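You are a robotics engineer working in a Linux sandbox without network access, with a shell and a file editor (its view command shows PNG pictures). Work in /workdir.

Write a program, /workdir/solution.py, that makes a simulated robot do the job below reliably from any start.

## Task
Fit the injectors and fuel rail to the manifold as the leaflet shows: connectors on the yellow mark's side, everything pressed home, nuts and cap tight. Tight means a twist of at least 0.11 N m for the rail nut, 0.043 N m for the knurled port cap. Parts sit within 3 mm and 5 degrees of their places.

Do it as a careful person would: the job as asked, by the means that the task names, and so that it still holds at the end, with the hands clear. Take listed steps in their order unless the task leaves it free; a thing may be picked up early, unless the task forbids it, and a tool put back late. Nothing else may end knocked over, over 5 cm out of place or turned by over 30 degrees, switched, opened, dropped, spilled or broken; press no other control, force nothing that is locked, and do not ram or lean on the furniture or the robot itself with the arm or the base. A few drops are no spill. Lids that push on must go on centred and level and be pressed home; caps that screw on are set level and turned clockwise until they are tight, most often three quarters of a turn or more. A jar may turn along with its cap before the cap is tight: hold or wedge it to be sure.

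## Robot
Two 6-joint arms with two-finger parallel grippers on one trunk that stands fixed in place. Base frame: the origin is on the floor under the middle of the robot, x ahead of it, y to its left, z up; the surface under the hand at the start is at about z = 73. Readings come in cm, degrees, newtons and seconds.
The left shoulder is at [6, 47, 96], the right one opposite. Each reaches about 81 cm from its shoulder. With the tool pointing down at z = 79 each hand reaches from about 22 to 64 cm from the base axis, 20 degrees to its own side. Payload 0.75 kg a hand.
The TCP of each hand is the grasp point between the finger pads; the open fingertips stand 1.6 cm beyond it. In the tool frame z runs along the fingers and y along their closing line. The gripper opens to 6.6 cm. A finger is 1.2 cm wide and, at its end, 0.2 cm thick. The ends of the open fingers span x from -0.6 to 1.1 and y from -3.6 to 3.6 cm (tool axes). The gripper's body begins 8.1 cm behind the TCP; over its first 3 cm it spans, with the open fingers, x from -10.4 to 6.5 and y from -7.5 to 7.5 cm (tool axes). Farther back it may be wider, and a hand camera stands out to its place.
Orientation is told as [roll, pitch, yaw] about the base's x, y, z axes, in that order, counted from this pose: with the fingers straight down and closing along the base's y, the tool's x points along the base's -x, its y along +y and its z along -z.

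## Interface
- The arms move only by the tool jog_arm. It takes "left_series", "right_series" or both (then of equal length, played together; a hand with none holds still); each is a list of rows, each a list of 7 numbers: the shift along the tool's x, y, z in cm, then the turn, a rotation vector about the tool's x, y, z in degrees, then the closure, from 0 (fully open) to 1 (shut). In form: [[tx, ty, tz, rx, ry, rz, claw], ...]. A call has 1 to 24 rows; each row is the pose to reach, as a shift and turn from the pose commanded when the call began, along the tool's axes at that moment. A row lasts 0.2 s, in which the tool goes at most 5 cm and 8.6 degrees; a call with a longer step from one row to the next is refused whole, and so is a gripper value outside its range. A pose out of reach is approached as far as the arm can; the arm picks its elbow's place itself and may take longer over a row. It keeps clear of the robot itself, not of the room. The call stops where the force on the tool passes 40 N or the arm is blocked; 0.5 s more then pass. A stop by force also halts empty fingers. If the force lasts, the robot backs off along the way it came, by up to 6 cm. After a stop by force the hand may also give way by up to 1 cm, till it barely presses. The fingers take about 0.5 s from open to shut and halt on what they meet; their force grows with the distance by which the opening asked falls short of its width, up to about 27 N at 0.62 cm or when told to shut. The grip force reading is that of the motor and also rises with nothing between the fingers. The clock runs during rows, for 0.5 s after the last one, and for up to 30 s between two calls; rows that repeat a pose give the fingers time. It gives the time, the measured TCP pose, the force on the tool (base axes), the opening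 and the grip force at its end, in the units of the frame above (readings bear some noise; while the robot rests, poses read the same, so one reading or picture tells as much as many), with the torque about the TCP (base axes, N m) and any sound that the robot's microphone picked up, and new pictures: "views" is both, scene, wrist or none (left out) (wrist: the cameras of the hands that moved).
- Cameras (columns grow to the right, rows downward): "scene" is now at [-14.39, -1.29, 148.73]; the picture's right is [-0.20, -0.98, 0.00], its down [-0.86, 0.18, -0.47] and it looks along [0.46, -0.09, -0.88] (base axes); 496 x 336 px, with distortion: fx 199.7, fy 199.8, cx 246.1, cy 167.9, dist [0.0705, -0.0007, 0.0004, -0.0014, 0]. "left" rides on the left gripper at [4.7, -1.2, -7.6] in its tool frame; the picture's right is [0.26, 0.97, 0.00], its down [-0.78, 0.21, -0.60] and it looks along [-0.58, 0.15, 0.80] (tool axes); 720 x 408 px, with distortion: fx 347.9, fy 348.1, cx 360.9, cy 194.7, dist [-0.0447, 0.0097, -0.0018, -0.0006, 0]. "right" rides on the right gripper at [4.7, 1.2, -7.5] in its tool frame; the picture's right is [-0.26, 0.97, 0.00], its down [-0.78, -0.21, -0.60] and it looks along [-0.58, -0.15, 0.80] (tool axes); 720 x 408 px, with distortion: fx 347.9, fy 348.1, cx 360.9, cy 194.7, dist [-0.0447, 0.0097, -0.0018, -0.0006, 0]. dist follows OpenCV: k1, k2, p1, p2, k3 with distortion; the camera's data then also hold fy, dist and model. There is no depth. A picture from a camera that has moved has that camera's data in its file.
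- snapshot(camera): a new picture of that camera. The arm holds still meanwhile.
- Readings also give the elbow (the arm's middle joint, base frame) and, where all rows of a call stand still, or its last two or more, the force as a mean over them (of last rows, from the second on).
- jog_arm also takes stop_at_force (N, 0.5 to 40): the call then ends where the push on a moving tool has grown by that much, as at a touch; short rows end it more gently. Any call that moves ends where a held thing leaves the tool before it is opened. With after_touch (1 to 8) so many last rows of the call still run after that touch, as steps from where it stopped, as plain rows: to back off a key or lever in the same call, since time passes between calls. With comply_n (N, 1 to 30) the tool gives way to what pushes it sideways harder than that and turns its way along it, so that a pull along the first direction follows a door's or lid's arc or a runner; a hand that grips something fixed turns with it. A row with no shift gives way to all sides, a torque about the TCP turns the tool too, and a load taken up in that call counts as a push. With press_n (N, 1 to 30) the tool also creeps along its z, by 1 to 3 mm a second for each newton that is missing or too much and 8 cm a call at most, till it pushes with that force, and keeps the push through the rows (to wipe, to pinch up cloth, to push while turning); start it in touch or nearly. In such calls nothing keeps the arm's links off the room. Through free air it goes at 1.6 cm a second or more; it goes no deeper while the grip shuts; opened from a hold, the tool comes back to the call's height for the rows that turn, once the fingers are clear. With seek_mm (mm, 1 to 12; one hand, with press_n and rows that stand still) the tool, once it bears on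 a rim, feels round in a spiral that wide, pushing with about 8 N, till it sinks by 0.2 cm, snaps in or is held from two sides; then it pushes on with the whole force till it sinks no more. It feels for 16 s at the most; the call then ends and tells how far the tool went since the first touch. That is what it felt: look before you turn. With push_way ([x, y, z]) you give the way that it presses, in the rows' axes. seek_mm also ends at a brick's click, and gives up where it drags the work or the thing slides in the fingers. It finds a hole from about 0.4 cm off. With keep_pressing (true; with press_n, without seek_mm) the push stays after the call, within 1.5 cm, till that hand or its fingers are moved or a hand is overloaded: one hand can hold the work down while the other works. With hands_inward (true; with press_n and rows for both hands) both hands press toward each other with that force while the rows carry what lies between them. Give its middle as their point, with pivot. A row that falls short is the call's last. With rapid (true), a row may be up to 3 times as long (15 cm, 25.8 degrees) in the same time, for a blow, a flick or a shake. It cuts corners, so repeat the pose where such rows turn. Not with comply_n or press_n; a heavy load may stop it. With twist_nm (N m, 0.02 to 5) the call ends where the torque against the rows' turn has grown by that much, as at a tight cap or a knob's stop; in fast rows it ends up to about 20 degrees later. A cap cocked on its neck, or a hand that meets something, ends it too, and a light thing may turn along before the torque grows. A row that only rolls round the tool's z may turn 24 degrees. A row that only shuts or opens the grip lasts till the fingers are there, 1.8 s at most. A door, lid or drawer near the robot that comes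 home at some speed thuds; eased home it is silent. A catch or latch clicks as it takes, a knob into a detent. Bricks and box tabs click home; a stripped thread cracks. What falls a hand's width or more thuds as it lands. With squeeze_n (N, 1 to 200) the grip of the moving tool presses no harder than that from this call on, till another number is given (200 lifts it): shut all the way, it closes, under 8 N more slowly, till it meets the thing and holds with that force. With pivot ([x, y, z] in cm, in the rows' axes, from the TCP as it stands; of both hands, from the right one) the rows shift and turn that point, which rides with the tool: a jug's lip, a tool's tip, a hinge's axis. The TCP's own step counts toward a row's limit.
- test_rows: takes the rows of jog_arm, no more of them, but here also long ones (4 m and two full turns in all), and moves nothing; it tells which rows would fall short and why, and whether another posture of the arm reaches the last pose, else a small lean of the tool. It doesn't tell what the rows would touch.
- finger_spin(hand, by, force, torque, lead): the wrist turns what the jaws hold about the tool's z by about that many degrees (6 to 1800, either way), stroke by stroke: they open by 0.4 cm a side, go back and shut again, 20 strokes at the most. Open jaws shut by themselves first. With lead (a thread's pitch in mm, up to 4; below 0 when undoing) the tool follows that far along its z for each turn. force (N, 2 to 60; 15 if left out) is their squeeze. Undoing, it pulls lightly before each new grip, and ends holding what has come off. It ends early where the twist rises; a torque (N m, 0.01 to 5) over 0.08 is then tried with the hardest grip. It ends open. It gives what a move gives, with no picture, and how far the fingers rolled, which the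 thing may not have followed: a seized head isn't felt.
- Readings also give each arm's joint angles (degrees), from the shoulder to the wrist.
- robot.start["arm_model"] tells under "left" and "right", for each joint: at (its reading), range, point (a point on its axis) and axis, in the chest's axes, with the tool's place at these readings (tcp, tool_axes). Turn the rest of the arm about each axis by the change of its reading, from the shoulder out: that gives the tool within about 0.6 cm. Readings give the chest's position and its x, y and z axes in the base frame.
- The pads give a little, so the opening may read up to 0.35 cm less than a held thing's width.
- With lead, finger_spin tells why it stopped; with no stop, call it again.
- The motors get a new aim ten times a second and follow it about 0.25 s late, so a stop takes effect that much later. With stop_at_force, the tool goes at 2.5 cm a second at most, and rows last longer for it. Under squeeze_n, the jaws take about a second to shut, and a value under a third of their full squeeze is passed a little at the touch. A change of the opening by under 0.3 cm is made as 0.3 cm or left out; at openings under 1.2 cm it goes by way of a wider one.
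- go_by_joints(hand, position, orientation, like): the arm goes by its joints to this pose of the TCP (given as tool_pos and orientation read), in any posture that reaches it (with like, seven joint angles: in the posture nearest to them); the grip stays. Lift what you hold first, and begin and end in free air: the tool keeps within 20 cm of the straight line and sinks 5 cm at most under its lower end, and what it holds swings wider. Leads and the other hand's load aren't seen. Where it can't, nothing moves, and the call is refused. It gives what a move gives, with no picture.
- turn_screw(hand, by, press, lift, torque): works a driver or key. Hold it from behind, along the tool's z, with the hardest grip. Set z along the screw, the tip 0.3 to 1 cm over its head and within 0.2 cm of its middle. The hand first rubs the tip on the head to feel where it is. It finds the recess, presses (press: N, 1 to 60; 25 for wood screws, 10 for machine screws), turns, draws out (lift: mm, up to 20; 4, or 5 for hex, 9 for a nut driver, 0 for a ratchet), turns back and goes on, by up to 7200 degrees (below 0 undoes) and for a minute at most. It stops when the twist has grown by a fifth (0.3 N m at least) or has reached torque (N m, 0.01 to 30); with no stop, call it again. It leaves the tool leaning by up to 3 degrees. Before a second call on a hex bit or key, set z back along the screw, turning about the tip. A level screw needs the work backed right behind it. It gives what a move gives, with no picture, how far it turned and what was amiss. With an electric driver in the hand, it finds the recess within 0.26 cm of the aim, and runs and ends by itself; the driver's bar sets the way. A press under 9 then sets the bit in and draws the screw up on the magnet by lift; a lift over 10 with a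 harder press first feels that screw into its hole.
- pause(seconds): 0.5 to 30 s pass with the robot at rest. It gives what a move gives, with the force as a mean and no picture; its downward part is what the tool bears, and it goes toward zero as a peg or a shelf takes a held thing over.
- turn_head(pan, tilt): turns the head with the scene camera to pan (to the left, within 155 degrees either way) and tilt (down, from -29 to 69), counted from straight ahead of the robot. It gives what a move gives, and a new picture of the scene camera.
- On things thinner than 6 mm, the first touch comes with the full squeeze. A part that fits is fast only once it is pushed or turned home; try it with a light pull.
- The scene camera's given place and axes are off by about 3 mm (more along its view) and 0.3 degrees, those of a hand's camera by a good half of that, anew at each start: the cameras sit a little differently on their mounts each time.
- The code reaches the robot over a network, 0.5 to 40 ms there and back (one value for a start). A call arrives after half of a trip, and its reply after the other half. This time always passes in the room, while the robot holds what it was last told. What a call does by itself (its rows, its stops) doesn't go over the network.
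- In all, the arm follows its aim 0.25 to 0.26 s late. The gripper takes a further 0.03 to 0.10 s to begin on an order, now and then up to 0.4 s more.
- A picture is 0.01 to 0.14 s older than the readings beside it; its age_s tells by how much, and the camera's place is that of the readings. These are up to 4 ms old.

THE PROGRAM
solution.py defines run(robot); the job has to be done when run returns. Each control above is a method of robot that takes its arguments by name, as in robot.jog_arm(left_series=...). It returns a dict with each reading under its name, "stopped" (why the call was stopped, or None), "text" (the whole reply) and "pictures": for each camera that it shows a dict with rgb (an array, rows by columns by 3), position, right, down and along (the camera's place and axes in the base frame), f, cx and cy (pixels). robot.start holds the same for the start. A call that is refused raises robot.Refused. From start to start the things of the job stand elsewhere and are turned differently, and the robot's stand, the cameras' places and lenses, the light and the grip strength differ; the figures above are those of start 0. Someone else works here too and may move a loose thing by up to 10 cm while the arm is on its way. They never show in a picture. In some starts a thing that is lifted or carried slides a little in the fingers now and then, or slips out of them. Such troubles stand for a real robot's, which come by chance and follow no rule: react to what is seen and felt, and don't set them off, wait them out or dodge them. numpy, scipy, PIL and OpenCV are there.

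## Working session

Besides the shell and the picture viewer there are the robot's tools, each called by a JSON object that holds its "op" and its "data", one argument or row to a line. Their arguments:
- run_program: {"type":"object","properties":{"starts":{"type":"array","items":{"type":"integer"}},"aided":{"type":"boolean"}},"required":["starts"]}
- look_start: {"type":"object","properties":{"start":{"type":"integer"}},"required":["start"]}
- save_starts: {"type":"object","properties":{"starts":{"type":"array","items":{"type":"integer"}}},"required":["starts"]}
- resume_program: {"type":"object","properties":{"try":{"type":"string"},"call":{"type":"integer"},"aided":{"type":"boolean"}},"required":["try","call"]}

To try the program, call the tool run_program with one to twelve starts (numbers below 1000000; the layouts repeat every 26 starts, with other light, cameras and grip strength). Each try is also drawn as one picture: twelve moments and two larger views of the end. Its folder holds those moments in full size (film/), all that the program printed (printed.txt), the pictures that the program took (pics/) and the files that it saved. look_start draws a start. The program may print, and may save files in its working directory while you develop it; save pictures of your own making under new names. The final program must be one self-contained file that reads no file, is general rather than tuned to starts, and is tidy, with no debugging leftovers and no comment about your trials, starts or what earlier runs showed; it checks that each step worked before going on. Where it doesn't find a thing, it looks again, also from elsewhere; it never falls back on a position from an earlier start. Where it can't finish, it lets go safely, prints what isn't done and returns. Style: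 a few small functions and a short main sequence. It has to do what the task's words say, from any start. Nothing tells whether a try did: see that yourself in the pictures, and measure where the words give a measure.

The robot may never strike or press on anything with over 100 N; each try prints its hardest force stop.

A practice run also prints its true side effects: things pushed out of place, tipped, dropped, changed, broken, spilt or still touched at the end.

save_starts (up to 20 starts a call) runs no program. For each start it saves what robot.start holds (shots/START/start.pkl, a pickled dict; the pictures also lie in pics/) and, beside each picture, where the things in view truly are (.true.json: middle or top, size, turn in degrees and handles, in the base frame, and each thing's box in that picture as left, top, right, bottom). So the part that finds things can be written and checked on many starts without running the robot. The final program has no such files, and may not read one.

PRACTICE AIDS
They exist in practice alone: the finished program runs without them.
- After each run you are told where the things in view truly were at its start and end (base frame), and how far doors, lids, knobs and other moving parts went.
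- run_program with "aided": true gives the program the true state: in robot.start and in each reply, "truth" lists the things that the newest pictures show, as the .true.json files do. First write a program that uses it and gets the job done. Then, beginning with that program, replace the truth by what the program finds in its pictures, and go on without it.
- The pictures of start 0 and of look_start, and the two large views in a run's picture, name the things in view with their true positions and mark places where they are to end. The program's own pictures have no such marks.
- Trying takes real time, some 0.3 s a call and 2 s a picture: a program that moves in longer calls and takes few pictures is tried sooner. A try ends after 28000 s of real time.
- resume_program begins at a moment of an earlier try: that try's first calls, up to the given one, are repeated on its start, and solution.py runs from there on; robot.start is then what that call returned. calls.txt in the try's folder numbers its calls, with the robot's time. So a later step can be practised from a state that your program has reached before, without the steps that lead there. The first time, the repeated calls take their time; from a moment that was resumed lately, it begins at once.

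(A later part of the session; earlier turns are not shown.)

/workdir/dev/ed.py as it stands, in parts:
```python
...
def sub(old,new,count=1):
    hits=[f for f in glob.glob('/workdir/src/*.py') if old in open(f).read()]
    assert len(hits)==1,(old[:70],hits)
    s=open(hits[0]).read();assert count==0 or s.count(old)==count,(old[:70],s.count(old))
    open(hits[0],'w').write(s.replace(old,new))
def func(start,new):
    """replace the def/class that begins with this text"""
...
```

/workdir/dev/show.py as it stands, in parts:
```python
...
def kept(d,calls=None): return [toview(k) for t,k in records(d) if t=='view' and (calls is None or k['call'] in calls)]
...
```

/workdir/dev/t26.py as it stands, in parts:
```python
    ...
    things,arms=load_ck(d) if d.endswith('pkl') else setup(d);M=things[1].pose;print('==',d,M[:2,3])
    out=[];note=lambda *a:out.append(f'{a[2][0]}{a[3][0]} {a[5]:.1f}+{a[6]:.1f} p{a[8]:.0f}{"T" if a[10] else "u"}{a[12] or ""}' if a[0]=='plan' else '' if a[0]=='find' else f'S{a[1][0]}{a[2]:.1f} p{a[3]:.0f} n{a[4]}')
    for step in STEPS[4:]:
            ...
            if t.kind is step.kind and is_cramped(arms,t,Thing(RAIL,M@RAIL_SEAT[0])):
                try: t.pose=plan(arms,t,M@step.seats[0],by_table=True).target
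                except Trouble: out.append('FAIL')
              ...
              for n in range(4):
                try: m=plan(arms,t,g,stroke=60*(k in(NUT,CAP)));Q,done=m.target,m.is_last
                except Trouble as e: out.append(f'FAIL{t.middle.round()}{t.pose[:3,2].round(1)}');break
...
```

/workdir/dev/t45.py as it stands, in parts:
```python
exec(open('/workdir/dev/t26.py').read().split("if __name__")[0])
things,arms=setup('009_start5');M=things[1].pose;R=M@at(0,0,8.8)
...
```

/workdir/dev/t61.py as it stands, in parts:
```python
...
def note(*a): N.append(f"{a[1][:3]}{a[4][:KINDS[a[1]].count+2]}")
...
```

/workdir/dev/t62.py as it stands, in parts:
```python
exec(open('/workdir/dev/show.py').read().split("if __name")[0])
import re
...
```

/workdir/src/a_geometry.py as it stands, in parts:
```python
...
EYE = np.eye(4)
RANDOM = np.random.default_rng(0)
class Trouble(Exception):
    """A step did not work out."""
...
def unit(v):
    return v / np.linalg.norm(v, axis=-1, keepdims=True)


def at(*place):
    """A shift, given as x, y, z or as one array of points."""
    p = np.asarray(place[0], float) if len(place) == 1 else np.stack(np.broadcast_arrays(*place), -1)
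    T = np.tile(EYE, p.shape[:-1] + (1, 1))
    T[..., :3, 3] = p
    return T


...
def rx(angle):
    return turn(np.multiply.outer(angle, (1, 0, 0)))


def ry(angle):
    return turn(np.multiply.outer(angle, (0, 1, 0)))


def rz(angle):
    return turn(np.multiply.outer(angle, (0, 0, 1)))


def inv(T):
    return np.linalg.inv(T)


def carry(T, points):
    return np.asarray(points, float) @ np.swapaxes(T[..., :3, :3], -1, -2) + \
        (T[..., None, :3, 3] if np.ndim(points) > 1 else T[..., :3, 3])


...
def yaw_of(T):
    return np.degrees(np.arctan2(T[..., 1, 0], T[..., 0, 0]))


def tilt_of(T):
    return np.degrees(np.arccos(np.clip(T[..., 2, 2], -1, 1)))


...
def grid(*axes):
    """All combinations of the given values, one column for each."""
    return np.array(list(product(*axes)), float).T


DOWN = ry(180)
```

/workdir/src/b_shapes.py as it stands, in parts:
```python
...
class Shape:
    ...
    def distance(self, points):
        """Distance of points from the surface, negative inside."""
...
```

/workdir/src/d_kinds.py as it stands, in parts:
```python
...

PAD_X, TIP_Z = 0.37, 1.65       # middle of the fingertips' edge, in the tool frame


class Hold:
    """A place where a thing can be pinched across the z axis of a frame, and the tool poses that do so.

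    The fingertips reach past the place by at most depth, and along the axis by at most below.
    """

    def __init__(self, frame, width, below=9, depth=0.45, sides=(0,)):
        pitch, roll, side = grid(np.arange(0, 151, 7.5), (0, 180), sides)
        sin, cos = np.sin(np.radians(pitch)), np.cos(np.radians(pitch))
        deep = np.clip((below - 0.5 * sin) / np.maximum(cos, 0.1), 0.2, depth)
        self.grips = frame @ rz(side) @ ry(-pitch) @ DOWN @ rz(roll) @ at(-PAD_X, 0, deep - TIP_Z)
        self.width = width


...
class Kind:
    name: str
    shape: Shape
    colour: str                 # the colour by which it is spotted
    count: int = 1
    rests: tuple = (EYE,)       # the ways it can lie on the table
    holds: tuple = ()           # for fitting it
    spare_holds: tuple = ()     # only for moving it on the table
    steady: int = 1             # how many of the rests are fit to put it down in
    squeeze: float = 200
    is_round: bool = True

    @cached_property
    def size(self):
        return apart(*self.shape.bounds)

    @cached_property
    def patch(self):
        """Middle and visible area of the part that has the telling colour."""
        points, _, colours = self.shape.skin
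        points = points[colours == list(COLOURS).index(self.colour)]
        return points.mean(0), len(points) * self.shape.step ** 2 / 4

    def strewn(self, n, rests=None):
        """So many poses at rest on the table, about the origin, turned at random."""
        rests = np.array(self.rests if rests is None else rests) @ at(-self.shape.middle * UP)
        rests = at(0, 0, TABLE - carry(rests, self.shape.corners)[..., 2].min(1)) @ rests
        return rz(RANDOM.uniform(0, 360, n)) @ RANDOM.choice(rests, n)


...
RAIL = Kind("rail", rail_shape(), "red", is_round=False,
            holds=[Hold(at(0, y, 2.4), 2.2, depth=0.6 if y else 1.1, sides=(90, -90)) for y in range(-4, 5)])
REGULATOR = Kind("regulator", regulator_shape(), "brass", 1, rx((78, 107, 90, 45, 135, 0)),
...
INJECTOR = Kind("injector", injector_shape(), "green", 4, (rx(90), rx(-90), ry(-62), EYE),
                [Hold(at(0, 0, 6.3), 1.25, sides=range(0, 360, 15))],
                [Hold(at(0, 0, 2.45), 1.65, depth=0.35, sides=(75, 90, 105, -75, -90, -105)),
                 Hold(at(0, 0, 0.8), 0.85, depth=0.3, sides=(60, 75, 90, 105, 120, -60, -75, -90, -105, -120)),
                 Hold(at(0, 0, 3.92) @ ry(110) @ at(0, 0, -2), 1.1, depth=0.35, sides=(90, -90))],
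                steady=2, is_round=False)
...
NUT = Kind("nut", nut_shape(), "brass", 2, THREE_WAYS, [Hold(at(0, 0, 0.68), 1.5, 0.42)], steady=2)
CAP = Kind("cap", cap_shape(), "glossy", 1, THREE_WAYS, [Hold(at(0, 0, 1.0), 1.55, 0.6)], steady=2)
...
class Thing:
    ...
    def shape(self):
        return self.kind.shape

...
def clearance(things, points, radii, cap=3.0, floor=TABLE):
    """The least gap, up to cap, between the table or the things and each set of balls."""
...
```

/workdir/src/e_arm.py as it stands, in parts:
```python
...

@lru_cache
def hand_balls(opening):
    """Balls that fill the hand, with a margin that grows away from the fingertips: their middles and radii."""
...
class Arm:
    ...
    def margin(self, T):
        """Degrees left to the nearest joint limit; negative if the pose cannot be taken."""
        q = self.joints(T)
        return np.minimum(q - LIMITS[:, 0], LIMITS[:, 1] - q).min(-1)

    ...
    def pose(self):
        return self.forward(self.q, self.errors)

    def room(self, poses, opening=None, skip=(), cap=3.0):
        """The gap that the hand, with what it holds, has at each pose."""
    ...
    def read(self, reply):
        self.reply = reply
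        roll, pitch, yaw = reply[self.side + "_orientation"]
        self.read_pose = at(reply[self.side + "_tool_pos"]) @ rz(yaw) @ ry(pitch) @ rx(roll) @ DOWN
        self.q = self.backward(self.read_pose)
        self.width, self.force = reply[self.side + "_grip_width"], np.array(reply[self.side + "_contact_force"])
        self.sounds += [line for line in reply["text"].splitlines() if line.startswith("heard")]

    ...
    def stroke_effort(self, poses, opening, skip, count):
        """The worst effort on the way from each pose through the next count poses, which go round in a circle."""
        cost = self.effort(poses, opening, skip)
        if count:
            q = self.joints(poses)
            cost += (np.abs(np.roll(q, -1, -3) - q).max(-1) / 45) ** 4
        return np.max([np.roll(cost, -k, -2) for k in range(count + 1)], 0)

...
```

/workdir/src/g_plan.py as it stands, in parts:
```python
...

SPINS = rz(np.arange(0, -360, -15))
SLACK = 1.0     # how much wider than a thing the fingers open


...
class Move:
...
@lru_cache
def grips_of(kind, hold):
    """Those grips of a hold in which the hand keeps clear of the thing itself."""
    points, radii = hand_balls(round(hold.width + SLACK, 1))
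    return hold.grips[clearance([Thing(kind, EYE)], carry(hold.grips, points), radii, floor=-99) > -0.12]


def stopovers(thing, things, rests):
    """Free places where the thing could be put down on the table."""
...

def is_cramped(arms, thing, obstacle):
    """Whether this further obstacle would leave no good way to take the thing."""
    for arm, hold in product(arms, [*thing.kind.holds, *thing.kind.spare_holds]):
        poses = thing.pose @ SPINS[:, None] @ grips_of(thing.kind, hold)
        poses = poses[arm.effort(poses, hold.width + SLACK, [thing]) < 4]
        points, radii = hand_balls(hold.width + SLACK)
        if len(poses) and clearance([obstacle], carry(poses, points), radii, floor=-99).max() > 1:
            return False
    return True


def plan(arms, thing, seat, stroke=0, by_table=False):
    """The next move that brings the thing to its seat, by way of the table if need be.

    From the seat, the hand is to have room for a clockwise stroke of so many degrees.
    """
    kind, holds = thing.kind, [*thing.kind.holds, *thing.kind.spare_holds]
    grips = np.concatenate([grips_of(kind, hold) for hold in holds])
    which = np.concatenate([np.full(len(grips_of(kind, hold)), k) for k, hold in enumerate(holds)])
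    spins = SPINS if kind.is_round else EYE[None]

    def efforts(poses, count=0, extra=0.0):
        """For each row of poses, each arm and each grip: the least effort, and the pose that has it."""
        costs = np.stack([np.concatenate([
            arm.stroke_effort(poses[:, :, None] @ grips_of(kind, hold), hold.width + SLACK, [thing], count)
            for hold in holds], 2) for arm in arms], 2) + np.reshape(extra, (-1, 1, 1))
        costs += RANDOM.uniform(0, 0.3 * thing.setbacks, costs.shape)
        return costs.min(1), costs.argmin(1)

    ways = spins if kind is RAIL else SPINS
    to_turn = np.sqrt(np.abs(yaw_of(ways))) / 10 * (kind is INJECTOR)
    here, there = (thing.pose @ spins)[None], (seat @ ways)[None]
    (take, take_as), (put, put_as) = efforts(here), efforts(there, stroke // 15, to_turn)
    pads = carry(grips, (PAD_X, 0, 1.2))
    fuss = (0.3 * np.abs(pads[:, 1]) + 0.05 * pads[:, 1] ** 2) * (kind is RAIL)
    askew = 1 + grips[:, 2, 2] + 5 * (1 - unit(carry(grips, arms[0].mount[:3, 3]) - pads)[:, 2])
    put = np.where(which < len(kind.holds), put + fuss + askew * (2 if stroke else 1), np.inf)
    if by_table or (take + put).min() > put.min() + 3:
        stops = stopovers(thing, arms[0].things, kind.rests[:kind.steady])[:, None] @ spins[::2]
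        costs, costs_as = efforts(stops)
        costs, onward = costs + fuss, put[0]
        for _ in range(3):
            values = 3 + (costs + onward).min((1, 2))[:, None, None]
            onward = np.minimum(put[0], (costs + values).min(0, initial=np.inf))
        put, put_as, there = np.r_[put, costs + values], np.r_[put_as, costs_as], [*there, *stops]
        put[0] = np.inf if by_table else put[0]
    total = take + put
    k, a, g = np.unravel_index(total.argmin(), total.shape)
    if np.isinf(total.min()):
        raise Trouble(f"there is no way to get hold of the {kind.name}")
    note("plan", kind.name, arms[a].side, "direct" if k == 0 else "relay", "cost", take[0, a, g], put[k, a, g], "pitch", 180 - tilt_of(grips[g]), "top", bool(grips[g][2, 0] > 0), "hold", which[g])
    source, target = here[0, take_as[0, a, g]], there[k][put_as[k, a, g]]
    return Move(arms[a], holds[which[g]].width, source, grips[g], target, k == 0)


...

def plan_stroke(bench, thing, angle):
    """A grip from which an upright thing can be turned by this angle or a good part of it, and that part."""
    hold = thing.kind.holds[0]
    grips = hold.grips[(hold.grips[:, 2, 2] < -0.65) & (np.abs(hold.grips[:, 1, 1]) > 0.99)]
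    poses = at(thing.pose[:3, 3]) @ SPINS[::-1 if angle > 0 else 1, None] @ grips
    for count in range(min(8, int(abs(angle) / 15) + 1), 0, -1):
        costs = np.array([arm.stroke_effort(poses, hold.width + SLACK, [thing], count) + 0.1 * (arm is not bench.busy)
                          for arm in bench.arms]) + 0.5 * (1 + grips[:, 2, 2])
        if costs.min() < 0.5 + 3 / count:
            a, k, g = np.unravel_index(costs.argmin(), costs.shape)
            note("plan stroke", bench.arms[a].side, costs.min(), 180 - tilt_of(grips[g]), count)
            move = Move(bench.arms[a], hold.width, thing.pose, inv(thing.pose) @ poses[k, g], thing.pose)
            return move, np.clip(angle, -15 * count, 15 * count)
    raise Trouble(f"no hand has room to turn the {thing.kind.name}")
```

```bash
cd /workdir && (python3 dev/t26.py $(for s in 2 6 9 13 15 16; do ls runs/030_start$s/ck_*; done) > /tmp/a.txt 2>&1 &) ; python3 dev/t26.py $(for s in 18 19 21 23 24 25; do ls runs/030_start$s/ck_*; done) > /tmp/b.txt 2>&1; sleep 30; cat /tmp/a.txt /tmp/b.txt | sed -E 's/ S[lr][0-9.]+ p[0-9]+ n8//g' | cut -c1-230
```

```text
== runs/030_start2/ck_129.pkl [47.37 -5.02]
early regulator ['FAIL']
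seal      ld 0.0+1.3 p22T | ld 0.0+1.2 p22T | ld 0.1+2.1 p30T | lr 0.5+4.2 p38u rd 0.0+1.2 p22T | 4.7
injector  lr 1.5+5.5 p68u2 ld 0.4+1.4 p38T y-105 | ld 0.9+1.8 p53T y-75 | ld 2.2+2.3 p53T y-135 | lr 0.0+4.7 p82u1 rd 0.3+1.4 p60T y-0 | 55.5
spacer    rd 0.2+0.3 p30T | rd 0.0+0.1 p22T | 0.4
rail      rd 0.0+0.6 p8T3 | 0.3
nut       rd 0.2+5.4 p30u | rd 0.1+0.4 p22T | 0.4
regulator FAIL[63. -5. 75.][ 0.9 -0.4 -0. ] | 1.3
cap       rr 0.0+3.3 p0u ld 0.0+0.3 p22T | 2.3
== runs/030_start6/ck_122.pkl [ 41.71 -10.  ]
early cap ['rr 9.4+3.1 p0u']
seal      ld 0.0+1.2 p22T | ld 0.0+1.5 p30T | lr 0.0+4.3 p22u rd 0.0+1.2 p22T | lr 0.0+4.2 p30u rd 0.0+1.2 p22T | 8.3
injector  rd 0.4+2.1 p60T y-61 | ld 1.8+3.0 p60T y-106 | ld 11.7+2.4 p53T y-166 | lr 0.0+6.0 p82u1 rd 0.7+2.3 p60T y-91 | 54.9
spacer    rd 0.0+0.1 p22T | rd 0.0+0.1 p22T | 0.3
rail      rd 0.0+0.3 p15T4 | 0.2
nut       rd 0.0+1.7 p38T | rd 0.4+0.4 p22T | 0.5
regulator lr 0.0+5.4 p45T rd 0.4+0.3 p38T | 1.2
cap       rd 0.0+1.6 p38T | 0.2
== runs/030_start9/ck_118.pkl [56.53 -9.57]
seal      ld 0.0+1.7 p30T | lr 0.0+4.5 p30u rd 0.0+1.5 p30T | lr 0.0+4.2 p22u rd 0.0+1.2 p22T | lr 0.0+4.2 p22u rd 0.0+1.2 p22T | 6.3
injector  ld 0.6+2.8 p60T y-164 Sl0.7 p38 n5 | ld 0.1+2.4 p45T y-119 Sr0.7 p30 n6 | FAIL[74. 28. 74.][-0.2 -1.  -0. ] y166 | lr 0.8+4.2 p90u2 rd 0.7+0.3 p38T y1 | 31.8
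spacer    rd 0.0+0.7 p38T | rd 0.0+0.1 p22T | 0.1
rail      rd 0.0+0.4 p22T4 | 0.1
nut       rd 0.3+8.3 p45u Sr1.2 p45 n4 | rd 0.0+1.6 p38T | 0.2
regulator lr 0.0+3.2 p105T rd 0.0+0.1 p22T | 0.7
cap       rr 0.0+7.9 p38T ld 0.0+4.9 p30u Sl0.7 p38 n6 | 0.9
== runs/030_start13/ck_127.pkl [ 42.11 -24.26]
early nut ['FAIL']
seal      rd 0.0+1.2 p22T | lr 1.9+4.2 p30u rd 0.0+1.2 p22T | rd 0.0+1.2 p22T | lr 0.1+4.2 p22T rd 0.0+1.2 p22T | 7.2
injector  rr 0.0+5.5 p60T2 rd 1.0+1.3 p53T y-15 | lr 0.2+5.1 p68u1 rd 0.4+1.6 p53T y-30 | rd 0.8+1.3 p53T y-15 | lr 0.0+4.7 p90u rd 0.3+1.4 p60T y-0 | 49.7
spacer    rd 0.0+0.1 p22T | rd 0.0+0.1 p22T | 0.4
rail      rd 0.0+0.2 p22T4 | 0.2
nut       FAIL[ 55. -28.  73.][ 0. -0.  1.] | rd 0.1+0.5 p15T | 1.7
regulator lr 0.0+3.8 p105u rd 0.1+0.1 p22T | 0.8
cap       rd 0.0+0.3 p22T | 0.3
== runs/030_start15/ck_118.pkl [56.07  0.09]
early cap ['rr 0.4+3.1 p30u']
seal      lr 0.0+4.7 p22u rd 0.0+1.7 p38T | ld 0.0+1.5 p30T | lr 0.0+4.3 p15u rd 0.0+1.3 p22T | ld 0.0+1.3 p22T | 3.6
injector  lr 0.0+4.6 p90u1 rd 0.6+1.0 p45T y-15 Sr0.6 p38 n5 | lr 0.0+4.8 p90u1 ld 0.4+1.4 p38T y-105 Sl0.6 p38 n5 | lr 0.0+4.6 p90u3 rd 0.6+1.0 p53T y-0 | ld 0.2+2.8 p60T y180 | 28.5
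spacer    rd 0.0+0.4 p30T | rr 0.1+3.3 p30T ld 0.0+0.3 p30T | 2.0
rail      ld 0.0+3.7 p38T7 | 0.1
nut       rd 0.0+5.9 p30u Sr0.7 p38 n5 | rr 0.3+8.8 p22u ld 0.1+5.6 p30u Sl1.0 p38 n5 | 1.3
regulator lr 1.3+3.8 p112u rd 0.5+0.2 p30T | 0.7
cap       ld 0.0+0.8 p30T | 0.1
== runs/030_start16/ck_126.pkl [42.18 -4.78]
seal      ld 0.0+1.2 p22T | ld 0.6+2.0 p0u | ld 0.0+1.5 p30T | lr 0.0+4.3 p22u rd 0.0+1.2 p22T | 2.9
injector  lr 0.0+4.7 p82u1 ld 0.4+1.3 p38T y-91 | lr 0.0+4.9 p105T2 ld 0.6+1.4 p45T y-61 | ld 1.0+1.7 p45T y-121 | lr 2.7+6.9 p90u2 ld 0.4+2.4 p45T y-136 | 48.8
spacer    rd 0.2+0.4 p15T | rd 0.0+0.1 p22T | 0.4
rail      rd 0.0+0.2 p15T4 | 0.2
nut       ld 0.1+0.5 p22T | rd 0.2+0.4 p22T | 0.7
regulator lr 0.0+4.6 p75u ld 0.0+1.6 p53T | 1.1
cap       rr 0.0+3.4 p53u ld 0.1+0.3 p22T | 3.7
== runs/030_start18/ck_125.pkl [47.61 -0.09]
early cap ['FAIL']
seal      ld 0.0+1.2 p22T | ld 0.1+1.5 p30T | ld 0.0+1.2 p22T | ld 0.5+2.5 p38T | 0.6
injector  lr 0.1+5.0 p90u2 ld 0.4+1.5 p45T y-75 | ld 0.6+2.1 p53T y-120 | ld 0.3+1.7 p53T y-60 | ld 1.2+2.1 p45T y-135 | 33.1
spacer    ld 0.0+0.1 p22T | rd 0.0+0.1 p22T | 0.3
rail      rd 0.0+0.3 p22T4 | 0.3
nut       rr 0.7+4.1 p22u ld 0.1+0.8 p22T | rd 0.5+0.8 p22T | 2.0
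regulator ld 0.0+1.9 p60T | 0.1
cap       FAIL[61. -5. 74.][-0.  0.  1.] | 1.9
== runs/030_start19/ck_123.pkl [47.07 -9.53]
early nut ['rr 12.5+3.4 p15u']
seal      ld 0.1+1.3 p22T | rd 0.5+1.2 p22T | lr 0.1+4.2 p30u rd 0.0+1.2 p22T | lr 0.0+4.2 p15T rd 0.0+1.2 p22T | 6.7
injector  lr 0.4+5.0 p80u3 ld 0.6+1.3 p38T y-90 | ld 0.4+1.7 p45T y-120 | lr 0.6+5.7 p135u2 rd 1.3+1.3 p53T y-15 | lr 0.0+4.4 p93u3 rd 0.5+0.9 p53T y0 | 51.1
spacer    rd 0.0+0.2 p30T | rd 0.0+0.1 p22T | 0.3
rail      rd 0.1+0.2 p15T4 | 0.2
nut       rd 0.2+4.0 p22u Sr0.8 p38 n7 | rd 0.1+0.4 p22T | 0.6
regulator lr 0.0+3.4 p45T rd 0.1+0.2 p30T | 1.1
cap       rr 0.0+3.5 p30T ld 0.0+0.5 p22T | 2.0
== runs/030_start21/ck_141.pkl [46.85 -9.41]
early regulator ['FAIL']
seal      ld 0.1+1.2 p22T | ld 0.0+1.7 p30T | lr 0.0+4.2 p8T rd 0.0+1.2 p22T | lr 0.1+4.2 p30u rd 0.0+1.2 p22T | 7.5
injector  lr 0.0+4.6 p105u1 rd 0.4+1.0 p45T y-15 | ld 0.6+1.5 p38T y-120 | lr 0.4+4.8 p105u2 rd 0.4+1.3 p53T y-15 | lr 0.0+5.3 p98u2 rd 0.3+2.0 p60T y-30 | 57.6
spacer    rd 0.8+0.2 p30T | rd 0.0+0.1 p22T | 0.3
rail      rd 0.7+0.4 p8T4 | 0.2
nut       rd 0.9+5.0 p30u Sr0.8 p38 n7 | rd 0.0+0.4 p22T | 0.4
regulator lr 11.5+4.7 p120T rd 0.0+1.4 p60T | 1.0
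cap       rr 0.0+3.4 p15T ld 0.0+0.4 p22T | 1.9
== runs/030_start23/ck_134.pkl [46.64  0.77]
seal      ld 0.0+1.6 p30T | ld 0.0+1.2 p22T | lr 1.1+4.2 p45u rd 0.0+1.2 p22T | ld 0.6+1.3 p30T | 2.6
injector  ld 0.9+2.5 p60T y-120 | ld 2.3+1.8 p53T y-75 | ld 0.8+2.5 p53T y-120 | lr 0.0+4.7 p90u1 ld 0.7+1.1 p38T y-45 | 49.3
spacer    rd 0.0+0.1 p22T | ld 0.0+0.1 p22T | 0.2
rail      rd 0.1+2.0 p15u3 | 0.2
nut       rd 0.6+0.8 p22T | rr 0.1+4.5 p22T ld 0.1+1.2 p30T | 1.8
regulator ld 0.0+1.3 p53T | 0.1
cap       rr 0.1+3.3 p30T ld 0.0+0.3 p22T | 1.9
== runs/030_start24/ck_129.pkl [ 39.42 -24.14]
seal      rd 0.1+1.2 p15T | rd 0.1+1.2 p15T | rd 0.0+1.2 p22T | lr 0.0+4.2 p22u rd 0.0+1.2 p22T | 3.4
injector  ld 0.4+1.9 p45T y-142 | FAIL[62. -6. 74.][-0.7  0.8  0. ] y41 | lr 0.0+4.8 p90u1 rd 1.1+0.7 p38T y-22 | lr 0.0+4.3 p82u1 rd 0.9+0.3 p38T y-7 | 63.3
spacer    rd 0.0+0.1 p22T | rd 0.0+0.1 p22T | 0.4
rail      rd 9.8+0.9 p0u5 | 2.7
nut       rd 0.2+0.4 p22T | rd 0.4+0.4 p22T | 0.5
regulator lr 0.0+3.7 p112T rd 0.1+0.6 p45T | 0.9
cap       rd 0.0+0.3 p22T | 0.2
== runs/030_start25/ck_130.pkl [52.04 -9.59]
seal      rd 0.0+1.7 p38T | ld 0.1+2.1 p38T | rd 0.4+1.6 p38T | lr 0.0+4.2 p15u rd 0.0+1.2 p22T | 1.8
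injector  ld 0.3+1.6 p45T y-105 Sl0.5 p30 n6 | lr 0.5+4.6 p112u1 rd 0.5+1.0 p38T y-30 | lr 0.0+4.1 p105u2 rd 0.4+0.7 p38T y-15 | lr 0.2+4.2 p75u rd 0.4+0.3 p38T y-0 | 33.7
spacer    rd 0.0+0.4 p38T | rd 0.5+0.2 p30T | 0.1
rail      rd 0.0+0.2 p22T4 | 0.1
nut       rd 0.2+5.5 p30u Sr0.9 p38 n5 | rd 0.1+0.5 p22T | 0.3
regulator lr 0.0+3.5 p38T rd 0.0+0.2 p30T | 0.7
cap       rr 0.0+6.5 p0u ld 0.0+3.5 p15u | 1.0
```

```bash
cd /workdir && cat dev/show.py; for s in 2 9 13 18 21 24; do grep -E "] inspect" runs/030_start$s/notes.txt | cut -c1-150 | awk -v s=$s '{print s, $0}' | grep -E "^2 .*regul|^9 .*\[7[34]|^13 .*0.15|^18 .*(cap|0.19)|^21 .*regul|^24 .*\[6"; done
```

```text
exec(open('/workdir/dev/lib.py').read())
def records(d):
    f=open(f'/workdir/runs/{d}/out.pkl','rb')
    while True:
        try: yield pickle.load(f)
        except Exception: return
def toview(k):
    v=View.__new__(View);v.__dict__.update(k);v.rgb=cv2.imdecode(k['rgb'],1)[...,::-1].copy();v.free=cv2.imdecode(k['free'],0);return v
def kept(d,calls=None): return [toview(k) for t,k in records(d) if t=='view' and (calls is None or k['call'] in calls)]
def logs(d): return [k for t,k in records(d) if t=='log']
KINDS={k.name:k for k in LOOSE+(MANIFOLD,LEAFLET,base_plate().kind)}
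def things_of(v): return [Thing(KINDS[n],T,f) for n,T,f in v.things]
def load_ck(path):
    st=pickle.load(open(path,'rb'));things=[]
    for d in st['things']:
        t=Thing(KINDS[d['kind']],d['pose']);t.__dict__.update(d,kind=t.kind);things.append(t)
    arms=[]
    for d in st['arms']:
        a=Arm.__new__(Arm);a.__dict__.update(d);a.things=things;a.held=d['held'] and things[d['held']];arms.append(a)
    return things,arms
if __name__=='__main__':
    want=[]
    for a in sys.argv[2:]:
        if a.isdigit(): want.append(int(a))
        elif a[0].isdigit(): x,y=a.split('-');want+=range(int(x),int(y)+1)
    full='full' in sys.argv
    ims=[]
    for v in kept(sys.argv[1],want):
            cx=400 if v.side=='left' else 320
            im=v.rgb
            if 'model' in sys.argv: im=draw(v,[(t.shape,t.pose) for t in things_of(v)[3:] if apart(t.middle,v.eye)<35],1)
            im=(im if full else cv2.resize(im[20:260,cx-140:cx+140],None,fx=1.15,fy=1.15,interpolation=cv2.INTER_CUBIC)).copy()
            cv2.putText(im,str(v.call),(2,14),0,0.5,(255,255,0),1,cv2.LINE_AA);ims.append(im)
    n=2 if full else 5
    ims+=[0*ims[0]]*(-len(ims)%n if len(ims)>n else 0)
    cv2.imwrite('v/o.jpg',np.vstack([np.hstack(ims[i:i+n]) for i in range(0,len(ims),n)])[...,::-1],[1,88])
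2 [103] inspect regulator 0.6 [60.71 -4.19 75.07] 90.15 | true [62.1, -5.2] z [73.0, 77.1] tilt 90 yaw -178 mine-true [ 0.9 -0.  -0. ]
9 [100] inspect injector 0.42 [56.84  9.55 73.77] 89.94 | true [53.6, 8.1] z [73.0, 74.7] tilt 90 yaw 71 mine-true [-0.3  0.4 -0.1]
9 [106] inspect injector 0.52 [53.24 27.35 73.88] 89.44 | true [50.5, 25.2] z [73.0, 74.7] tilt 90 yaw 83 mine-true [-0.7  0.5  0. ]
9 [110] inspect injector 0.49 [73.74 31.54 73.82] 90.04 | true [74.3, 27.3] z [73.0, 74.7] tilt 90 yaw 146 mine-true [-0.9  0.8 -0.1]
9 [114] inspect injector 0.49 [68.13 40.13 73.82] 90.04 | true [69.8, 36.1] z [73.0, 74.7] tilt 90 yaw 162 mine-true [-0.6  0.5 -0.1]
9 [118] inspect regulator 0.53 [47.01 38.39 75.15] 90.24 | true [50.0, 37.6] z [73.0, 77.1] tilt 90 yaw 168 mine-true [-0.5  0.3  0. ]
13 [106] inspect injector 0.15 [50.25 -6.49 74.59] 90.01 | true [46.4, -8.3] z [72.6, 76.4] tilt 90 yaw 94 mine-true [ 0.2  0.5 -0. ]
18 [104] inspect cap 0.38 [61.13 -4.57 72.95] 0.38 | true [60.2, -4.3] z [73.0, 74.5] tilt 0 yaw -179 mine-true [ 0.9 -0.3 -0.1]
18 [117] inspect injector 0.19 [30.36 25.57 74.46] 92.45 | true [31.3, 22.9] z [73.0, 74.7] tilt 90 yaw 178 mine-true [ 0.9 -0.7  0.4]
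21 [129] inspect regulator 0.49 [60.12 14.04 75.  ] 90.27 | true [59.4, 11.0] z [73.0, 77.1] tilt 90 yaw 81 mine-true [ 0.4  0.5 -0.1]
24 [112] inspect injector 0.49 [64.87 -8.3  73.76] 89.95 | true [61.8, -4.8] z [73.0, 74.7] tilt 90 yaw 29 mine-true [ 0.5 -0.9 -0.1]
```

```bash
cd /workdir && cat > dev/t64.py <<'E'
exec(open('/workdir/dev/show.py').read().split("if __name")[0])
ims=[]
for s,c in [(2,103),(9,110),(13,106),(18,104),(18,117),(21,129),(24,112)]:
    for v in kept(f'030_start{s}',range(c-3,c+1))[-2:]:
        cx=400 if v.side=='left' else 320
        im=v.rgb[0:290,cx-190:cx+190].copy();cv2.putText(im,f'{s}:{v.call}',(2,14),0,0.5,(255,255,0),1,cv2.LINE_AA);ims.append(im)
ims+=[0*ims[0]]*(-len(ims)%4)
cv2.imwrite('v/o.jpg',np.vstack([np.hstack(ims[i:i+4]) for i in range(0,len(ims),4)])[...,::-1],[1,88])
E
python3 dev/t64.py
```

```text
(no output)
```

View /workdir/v/o.jpg

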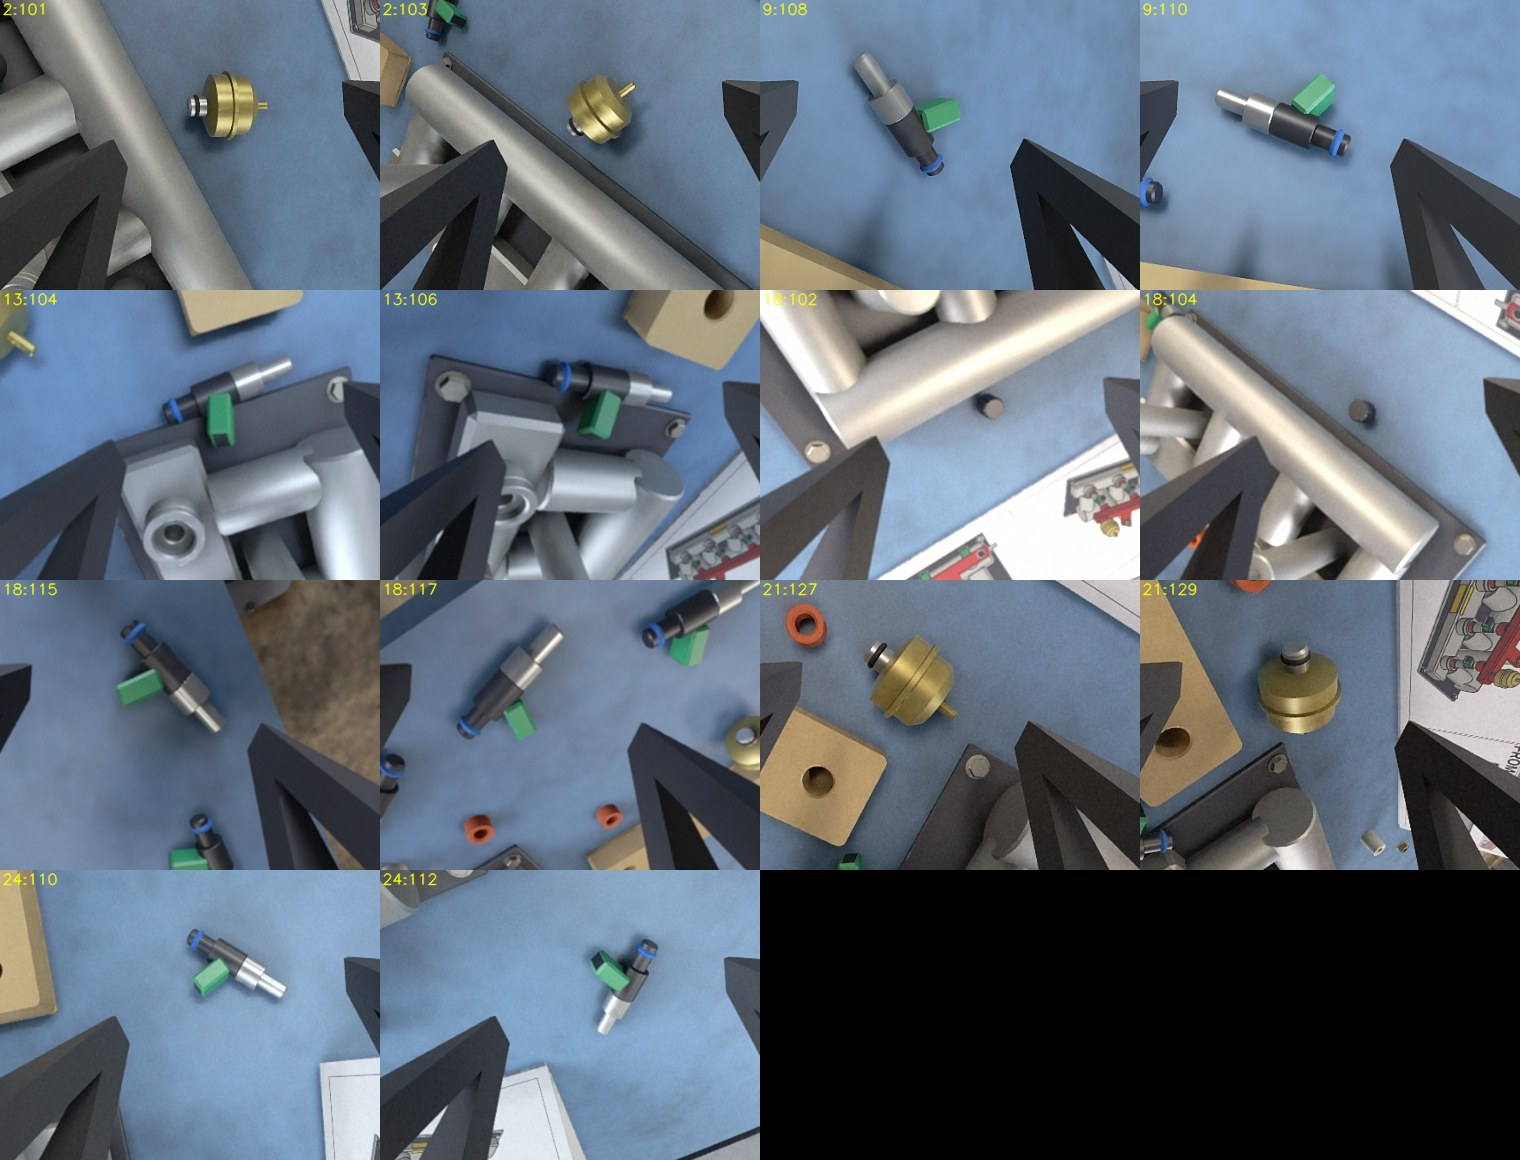

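```bash
cd /workdir && cat dev/ed.py && cp -r src dev/src_030 && python3 - <<'E'
exec(open('dev/ed.py').read())
func("class Hold", '''ASKEW = (0, -12, 12, -24, 24)


def hold(frame, width, below=9, depth=0.45, sides=(0,), skews=ASKEW, is_spare=False):
    """The grips that pinch a thing across the z axis of a frame, squarely or askew.

    The fingertips reach past the frame's origin by at most depth, and along its axis by at most below.
    Spare grips only serve to move the thing on the table.
    """
    pitch, roll, side, skew = grid(np.arange(0, 151, 7.5), (0, 180), sides, skews)
    drop = 0.5 * np.sin(np.radians(pitch)) + 0.5 * width * np.abs(np.sin(np.radians(skew)))
    deep = np.clip((below - drop) / np.maximum(np.cos(np.radians(pitch)), 0.1), 0.2, depth)
    grips = np.recarray(len(pitch), [("pose", float, (4, 4)), ("width", float), ("skew", float), ("is_spare", bool)])
    grips.pose = frame @ rz(side) @ rx(skew) @ ry(-pitch) @ DOWN @ rz(roll) @ at(-PAD_X, 0, deep - TIP_Z)
    grips.width, grips.skew, grips.is_spare = width + 0.2 * (skew != 0), np.abs(skew), is_spare | (skew != 0)
    return grips
''')
sub('''PAD_X, TIP_Z = 0.37, 1.65       # middle of the fingertips' edge, in the tool frame


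ASKEW''','''PAD_X, TIP_Z = 0.37, 1.65       # middle of the fingertips' edge, in the tool frame
SLACK = 1.0     # how much wider than a thing the fingers open
ASKEW''')
sub('''    holds: tuple = ()           # for fitting it
    spare_holds: tuple = ()     # only for moving it on the table
''','''    holds: tuple = ()
''')
sub('''    def strewn(self, n, rests=None):''','''    @cached_property
    def grips(self):
        """Those grips of its holds in which the hand keeps clear of the thing itself."""
        grips = np.concatenate(self.holds).view(np.recarray)
        gaps = np.zeros(len(grips))
        for width in set(grips.width):
            alike, (points, radii) = grips.width == width, hand_balls(round(width + SLACK, 1))
            gaps[alike] = (self.shape.distance(carry(grips.pose[alike], points)) - radii).min(1)
        return grips[gaps > -0.12]

    def strewn(self, n, rests=None):''')
sub('''holds=[Hold(at(0, y, 2.4), 2.2, depth=0.6 if y else 1.1, sides=(90, -90)) for y in range(-4, 5)])''',
 '''holds=[hold(at(0, y, 2.4), 2.2, depth=0.6 if y else 1.1, sides=(90, -90), skews=(0,)) for y in range(-4, 5)])''')
sub('''                [Hold(at(0, 0, 6.3), 1.25, sides=range(0, 360, 15))],
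                [Hold(at(0, 0, 2.45), 1.65, depth=0.35, sides=(75, 90, 105, -75, -90, -105)),
                 Hold(at(0, 0, 0.8), 0.85, depth=0.3, sides=(60, 75, 90, 105, 120, -60, -75, -90, -105, -120)),
                 Hold(at(0, 0, 3.92) @ ry(110) @ at(0, 0, -2), 1.1, depth=0.35, sides=(90, -90))],''',
'''                [hold(at(0, 0, 6.3), 1.25, sides=range(0, 360, 15)),
                 hold(at(0, 0, 2.45), 1.65, depth=0.35, sides=np.r_[75:106:15, 255:286:15], is_spare=True),
                 hold(at(0, 0, 0.8), 0.85, depth=0.3, sides=np.r_[60:121:15, 240:301:15], is_spare=True),
                 hold(at(-1.88, 0, 4.6) @ ry(110), 1.1, depth=0.35, sides=(90, -90), is_spare=True)],''')
import re
s=open('src/d_kinds.py').read().replace('[Hold(','[hold(');open('src/d_kinds.py','w').write(s)
sub('''SPINS = rz(np.arange(0, -360, -15))
SLACK = 1.0     # how much wider than a thing the fingers open
''','''SPINS = rz(np.arange(0, -360, -15))
''')
sub('''@lru_cache
def grips_of''','def grips_of')
func("def grips_of", '''def efforts(arms, thing, poses, grips, count=0):
    """The effort for each pose of the thing, each arm and each grip."""
    costs = np.empty(poses.shape[:-2] + (len(arms), len(grips)))
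    for (a, arm), width in product(enumerate(arms), set(grips.width)):
        alike = grips.width == width
        costs[..., a, alike] = arm.stroke_effort(poses[..., None, :, :] @ grips.pose[alike], width + SLACK, [thing], count)
    return costs + np.sqrt(grips.skew) / 2
''')
func("def is_cramped", '''def is_cramped(arms, thing, obstacle):
    """Whether this further obstacle would leave no good way to take the thing."""
    grips, poses = thing.kind.grips[thing.kind.grips.skew == 0], thing.pose @ SPINS
    tools = (poses[:, None] @ grips.pose)[efforts(arms, thing, poses, grips).min(1) < 4]
    points, radii = hand_balls(grips.width[0] + SLACK)
    return not len(tools) or clearance([obstacle], carry(tools, points), radii, floor=-99).max() < 1
''')
func("def plan(", '''def plan(arms, thing, seat, stroke=0, by_table=False):
    """The next move that brings the thing to its seat, by way of the table if need be.

    From the seat, the hand is to have room for a clockwise stroke of so many degrees.
    """
    def least(poses, count=0, extra=0.0):
        """For each row of poses, each arm and each grip: the least effort, and the pose that has it."""
        costs = efforts(arms, thing, poses, grips, count) + np.reshape(extra, (-1, 1, 1))
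        costs += RANDOM.uniform(0, 0.3 * thing.setbacks, costs.shape)
        return costs.min(1), costs.argmin(1)

    kind, grips = thing.kind, thing.kind.grips
    spins = SPINS if kind.is_round else EYE[None]
    ways = spins if kind is RAIL else SPINS
    to_turn = np.sqrt(np.abs(yaw_of(ways))) / 10 * (kind is INJECTOR)
    here, there = (thing.pose @ spins)[None], (seat @ ways)[None]
    ease = least(here)[0].min((0, 1))
    grips = grips[(grips.skew == 0) | (ease < ease.min() + 1)]
    (take, take_as), (put, put_as) = least(here), least(there, stroke // 15, to_turn)
    pads = carry(grips.pose, (PAD_X, 0, 1.2))
    fuss = (0.3 * np.abs(pads[:, 1]) + 0.05 * pads[:, 1] ** 2) * (kind is RAIL)
    slant = 1 + grips.pose[:, 2, 2] + 5 * (1 - unit(carry(grips.pose, arms[0].mount[:3, 3]) - pads)[:, 2])
    put = np.where(grips.is_spare, np.inf, put + fuss + slant * (2 if stroke else 1))
    if by_table or (take + put).min() > put.min() + 3:
        stops = stopovers(thing, arms[0].things, kind.rests[:kind.steady])[:, None] @ spins[::2]
        costs, costs_as = least(stops)
        costs, onward = costs + fuss, put[0]
        for _ in range(3):
            values = 3 + (costs + onward).min((1, 2))[:, None, None]
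            onward = np.minimum(put[0], (costs + values).min(0, initial=np.inf))
        put, put_as, there = np.r_[put, costs + values], np.r_[put_as, costs_as], [*there, *stops]
        put[0] = np.inf if by_table else put[0]
    total = take + put
    k, a, g = np.unravel_index(total.argmin(), total.shape)
    if np.isinf(total.min()):
        raise Trouble(f"there is no way to get hold of the {kind.name}")
    note("plan", kind.name, arms[a].side, "direct" if k == 0 else "relay", "cost", take[0, a, g], put[k, a, g], "pitch", 180 - tilt_of(grips.pose[g]), "top", bool(grips.pose[g][2, 0] > 0), "hold", f"w{grips.width[g]:.2f}s{grips.skew[g]:.0f}")
    source, target = here[0, take_as[0, a, g]], there[k][put_as[k, a, g]]
    return Move(arms[a], grips.width[g], source, grips.pose[g], target, k == 0)
''')
func("def plan_stroke", '''def plan_stroke(bench, thing, angle):
    """A grip from which an upright thing can be turned by this angle or a good part of it, and that part."""
    grips = thing.kind.holds[0]
    grips = grips[(grips.pose[:, 2, 2] < -0.65) & (np.abs(grips.pose[:, 1, 1]) > 0.99)]
    poses = at(thing.pose[:3, 3]) @ SPINS[::-1 if angle > 0 else 1]
    extra = 0.5 * (1 + grips.pose[:, 2, 2]) + [[0.1 * (arm is not bench.busy)] for arm in bench.arms]
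    for count in range(min(8, int(abs(angle) / 15) + 1), 0, -1):
        costs = efforts(bench.arms, thing, poses, grips, count) + extra
        if costs.min() < 0.5 + 3 / count:
            k, a, g = np.unravel_index(costs.argmin(), costs.shape)
            note("plan stroke", bench.arms[a].side, costs.min(), 180 - tilt_of(grips.pose[g]), count)
            move = Move(bench.arms[a], grips.width[g], thing.pose, inv(thing.pose) @ poses[k] @ grips.pose[g], thing.pose)
            return move, np.clip(angle, -15 * count, 15 * count)
    raise Trouble(f"no hand has room to turn the {thing.kind.name}")
''')
E
python3 - <<'E'
s=open('/workdir/dev/t26.py').read()
s=s.replace('''{a[12] or ""}''','''{a[12] if a[12][-2:]!="s0" else ""}''')
s=s.replace("try: m=plan(arms,t,g,stroke=60*(k in(NUT,CAP)));Q,done=m.target,m.is_last","try: m=plan(arms,t,g,stroke=60*(k in(NUT,CAP)));Q,done=m.target,m.is_last;tight(m,t)")
s=s.replace("try: t.pose=plan(arms,t,M@step.seats[0],by_table=True).target","try: m=plan(arms,t,M@step.seats[0],by_table=True);tight(m,t);t.pose=m.target")
s=s.replace("if __name__","""def tight(m,t):
    T=m.source@m.grip;r=m.arm.room(T[None],m.width+SLACK,[t])[0];g=m.arm.margin(T)
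    if r<-0.05 or g<6: out.append(f'<room {r:.2f} margin {g:.0f} lean {180-tilt_of(T):.0f}>')
if __name__""")
open('/workdir/dev/t26.py','w').write(s)
E
cd /workdir; ck() { ls runs/030_start$1/ck_*; }
(python3 dev/t26.py $(ck 2) $(ck 21) regulator; python3 dev/t26.py $(ck 13) $(ck 19) nut;  python3 dev/t26.py $(ck 18) $(ck 6) runs/029_start5/ck_82.pkl runs/029_start1/ck_105.pkl runs/029_start4/ck_104.pkl cap) > /tmp/a.txt 2>&1 &
python3 dev/t26.py $(ck 9) $(ck 24) runs/029_start8/ck_101.pkl injector > /tmp/b.txt 2>&1; wait;  cat /tmp/a.txt /tmp/b.txt | sed -E 's/ S[lr][0-9.]+ p[0-9]+ n8//g' | cut -c1-300
```

```text
import glob
def sub(old,new,count=1):
    hits=[f for f in glob.glob('/workdir/src/*.py') if old in open(f).read()]
    assert len(hits)==1,(old[:70],hits)
    s=open(hits[0]).read();assert count==0 or s.count(old)==count,(old[:70],s.count(old))
    open(hits[0],'w').write(s.replace(old,new))
def func(start,new):
    """replace the def/class that begins with this text"""
    hits=[f for f in glob.glob('/workdir/src/*.py') if start in open(f).read()]
    assert len(hits)==1,(start,hits)
    L=open(hits[0]).read().split('\n');i=next(k for k,l in enumerate(L) if start in l)
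    ind=len(L[i])-len(L[i].lstrip());j=i+1
    while j<len(L) and (not L[j].strip() or len(L[j])-len(L[j].lstrip())>ind): j+=1
    while not L[j-1].strip(): j-=1
    if not new.strip():
        while j<len(L) and not L[j].strip(): j+=1
    open(hits[0],'w').write('\n'.join(L[:i]+(new.strip('\n').split('\n') if new.strip() else [])+L[j:]))
== runs/030_start2/ck_129.pkl [47.37 -5.02]
early regulator ['FAIL']
regulator FAIL[63. -5. 75.][ 0.9 -0.4 -0. ] | 1.2
== runs/030_start21/ck_141.pkl [46.85 -9.41]
early regulator ['FAIL']
regulator lr 5.2+7.0 p117uw4.35s24 <room -0.10 margin 3 lean 30> rd 0.4+0.2 p30T | 1.4
== runs/030_start13/ck_127.pkl [ 42.11 -24.26]
early nut ['FAIL']
nut       FAIL[ 55. -28.  73.][ 0. -0.  1.] | rd 0.1+0.5 p15T | 3.5
== runs/030_start19/ck_123.pkl [47.07 -9.53]
early nut ['rr 3.1+5.9 p19uw1.70s12', '<room 0.15 margin 2 lean 19>']
nut       rd 0.1+4.0 p22u Sr0.8 p38 n7 | rd 0.2+0.4 p22T | 1.1
== runs/030_start18/ck_125.pkl [47.61 -0.09]
early cap ['FAIL']
cap       FAIL[61. -5. 74.][-0.  0.  1.] | 1.9
== runs/030_start6/ck_122.pkl [ 41.71 -10.  ]
early cap ['rr 3.5+5.0 p19uw1.75s12', '<room 0.05 margin 2 lean 19>']
cap       rd 0.0+1.6 p38T | 0.4
== runs/029_start5/ck_82.pkl [57.06  0.28]
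early regulator ['lr 2.8+6.0 p61Tw4.35s12', '<room 0.15 margin 5 lean 36>']
cap       rr 0.3+3.6 p53u ld 0.0+0.6 p22T | 1.3
== runs/029_start1/ck_105.pkl [46.21 -0.11]
early regulator ['lr 10.9+4.6 p135u', '<room -0.31 margin 3 lean 38>']
cap       rr 0.0+3.3 p30T ld 0.0+0.3 p22T | 2.8
== runs/029_start4/ck_104.pkl [42.19 -4.67]
early regulator ['lr 1.7+4.9 p82u', '<room -0.06 margin 22 lean 17>']
early cap ['rr 2.8+5.0 p32uw1.75s12']
cap       ld 0.0+0.3 p22T | 0.7
== runs/030_start9/ck_118.pkl [56.53 -9.57]
injector  ld 0.6+2.8 p60T y-164 Sl0.7 p38 n5 | ld 0.1+2.4 p45T y-119 Sr0.7 p30 n6 | lr 15.0+18.6 p104uw1.45s24 <room -0.44 margin 1 lean 41> rd 0.8+0.7 p38T y-14 | lr 0.8+4.5 p98u <room 0.31 margin 3 lean 22> rd 0.4+1.0 p53T y1 | 28.3
== runs/030_start24/ck_129.pkl [ 39.42 -24.14]
injector  ld 0.4+1.9 p45T y-142 | rr 3.7+8.0 p85Tw1.30s12 <room -0.01 margin 4 lean 38> rd 0.7+1.3 p45T y-37 | lr 0.0+4.4 p82u rd 0.4+1.0 p45T y-22 | lr 0.0+4.4 p90u rd 0.4+0.9 p53T y-7 | 38.0
== runs/029_start8/ck_101.pkl [ 42.22 -24.9 ]
early regulator ['lr 2.3+5.9 p105uw4.35s12']
injector  rd 2.4+2.2 p60T <room -0.14 margin 18 lean 31> y-75 | rr 0.8+4.7 p87T <room 0.29 margin 3 lean 7> rd 0.4+1.3 p45T y-30 | rd 8.9+1.7 p60T <room -0.15 margin 7 lean 30> y-15 | rr 4.9+8.3 p105Tw1.05s12 <room -0.12 margin 0 lean 31> rd 0.6+1.4 p60T y-0 | 28.3
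```

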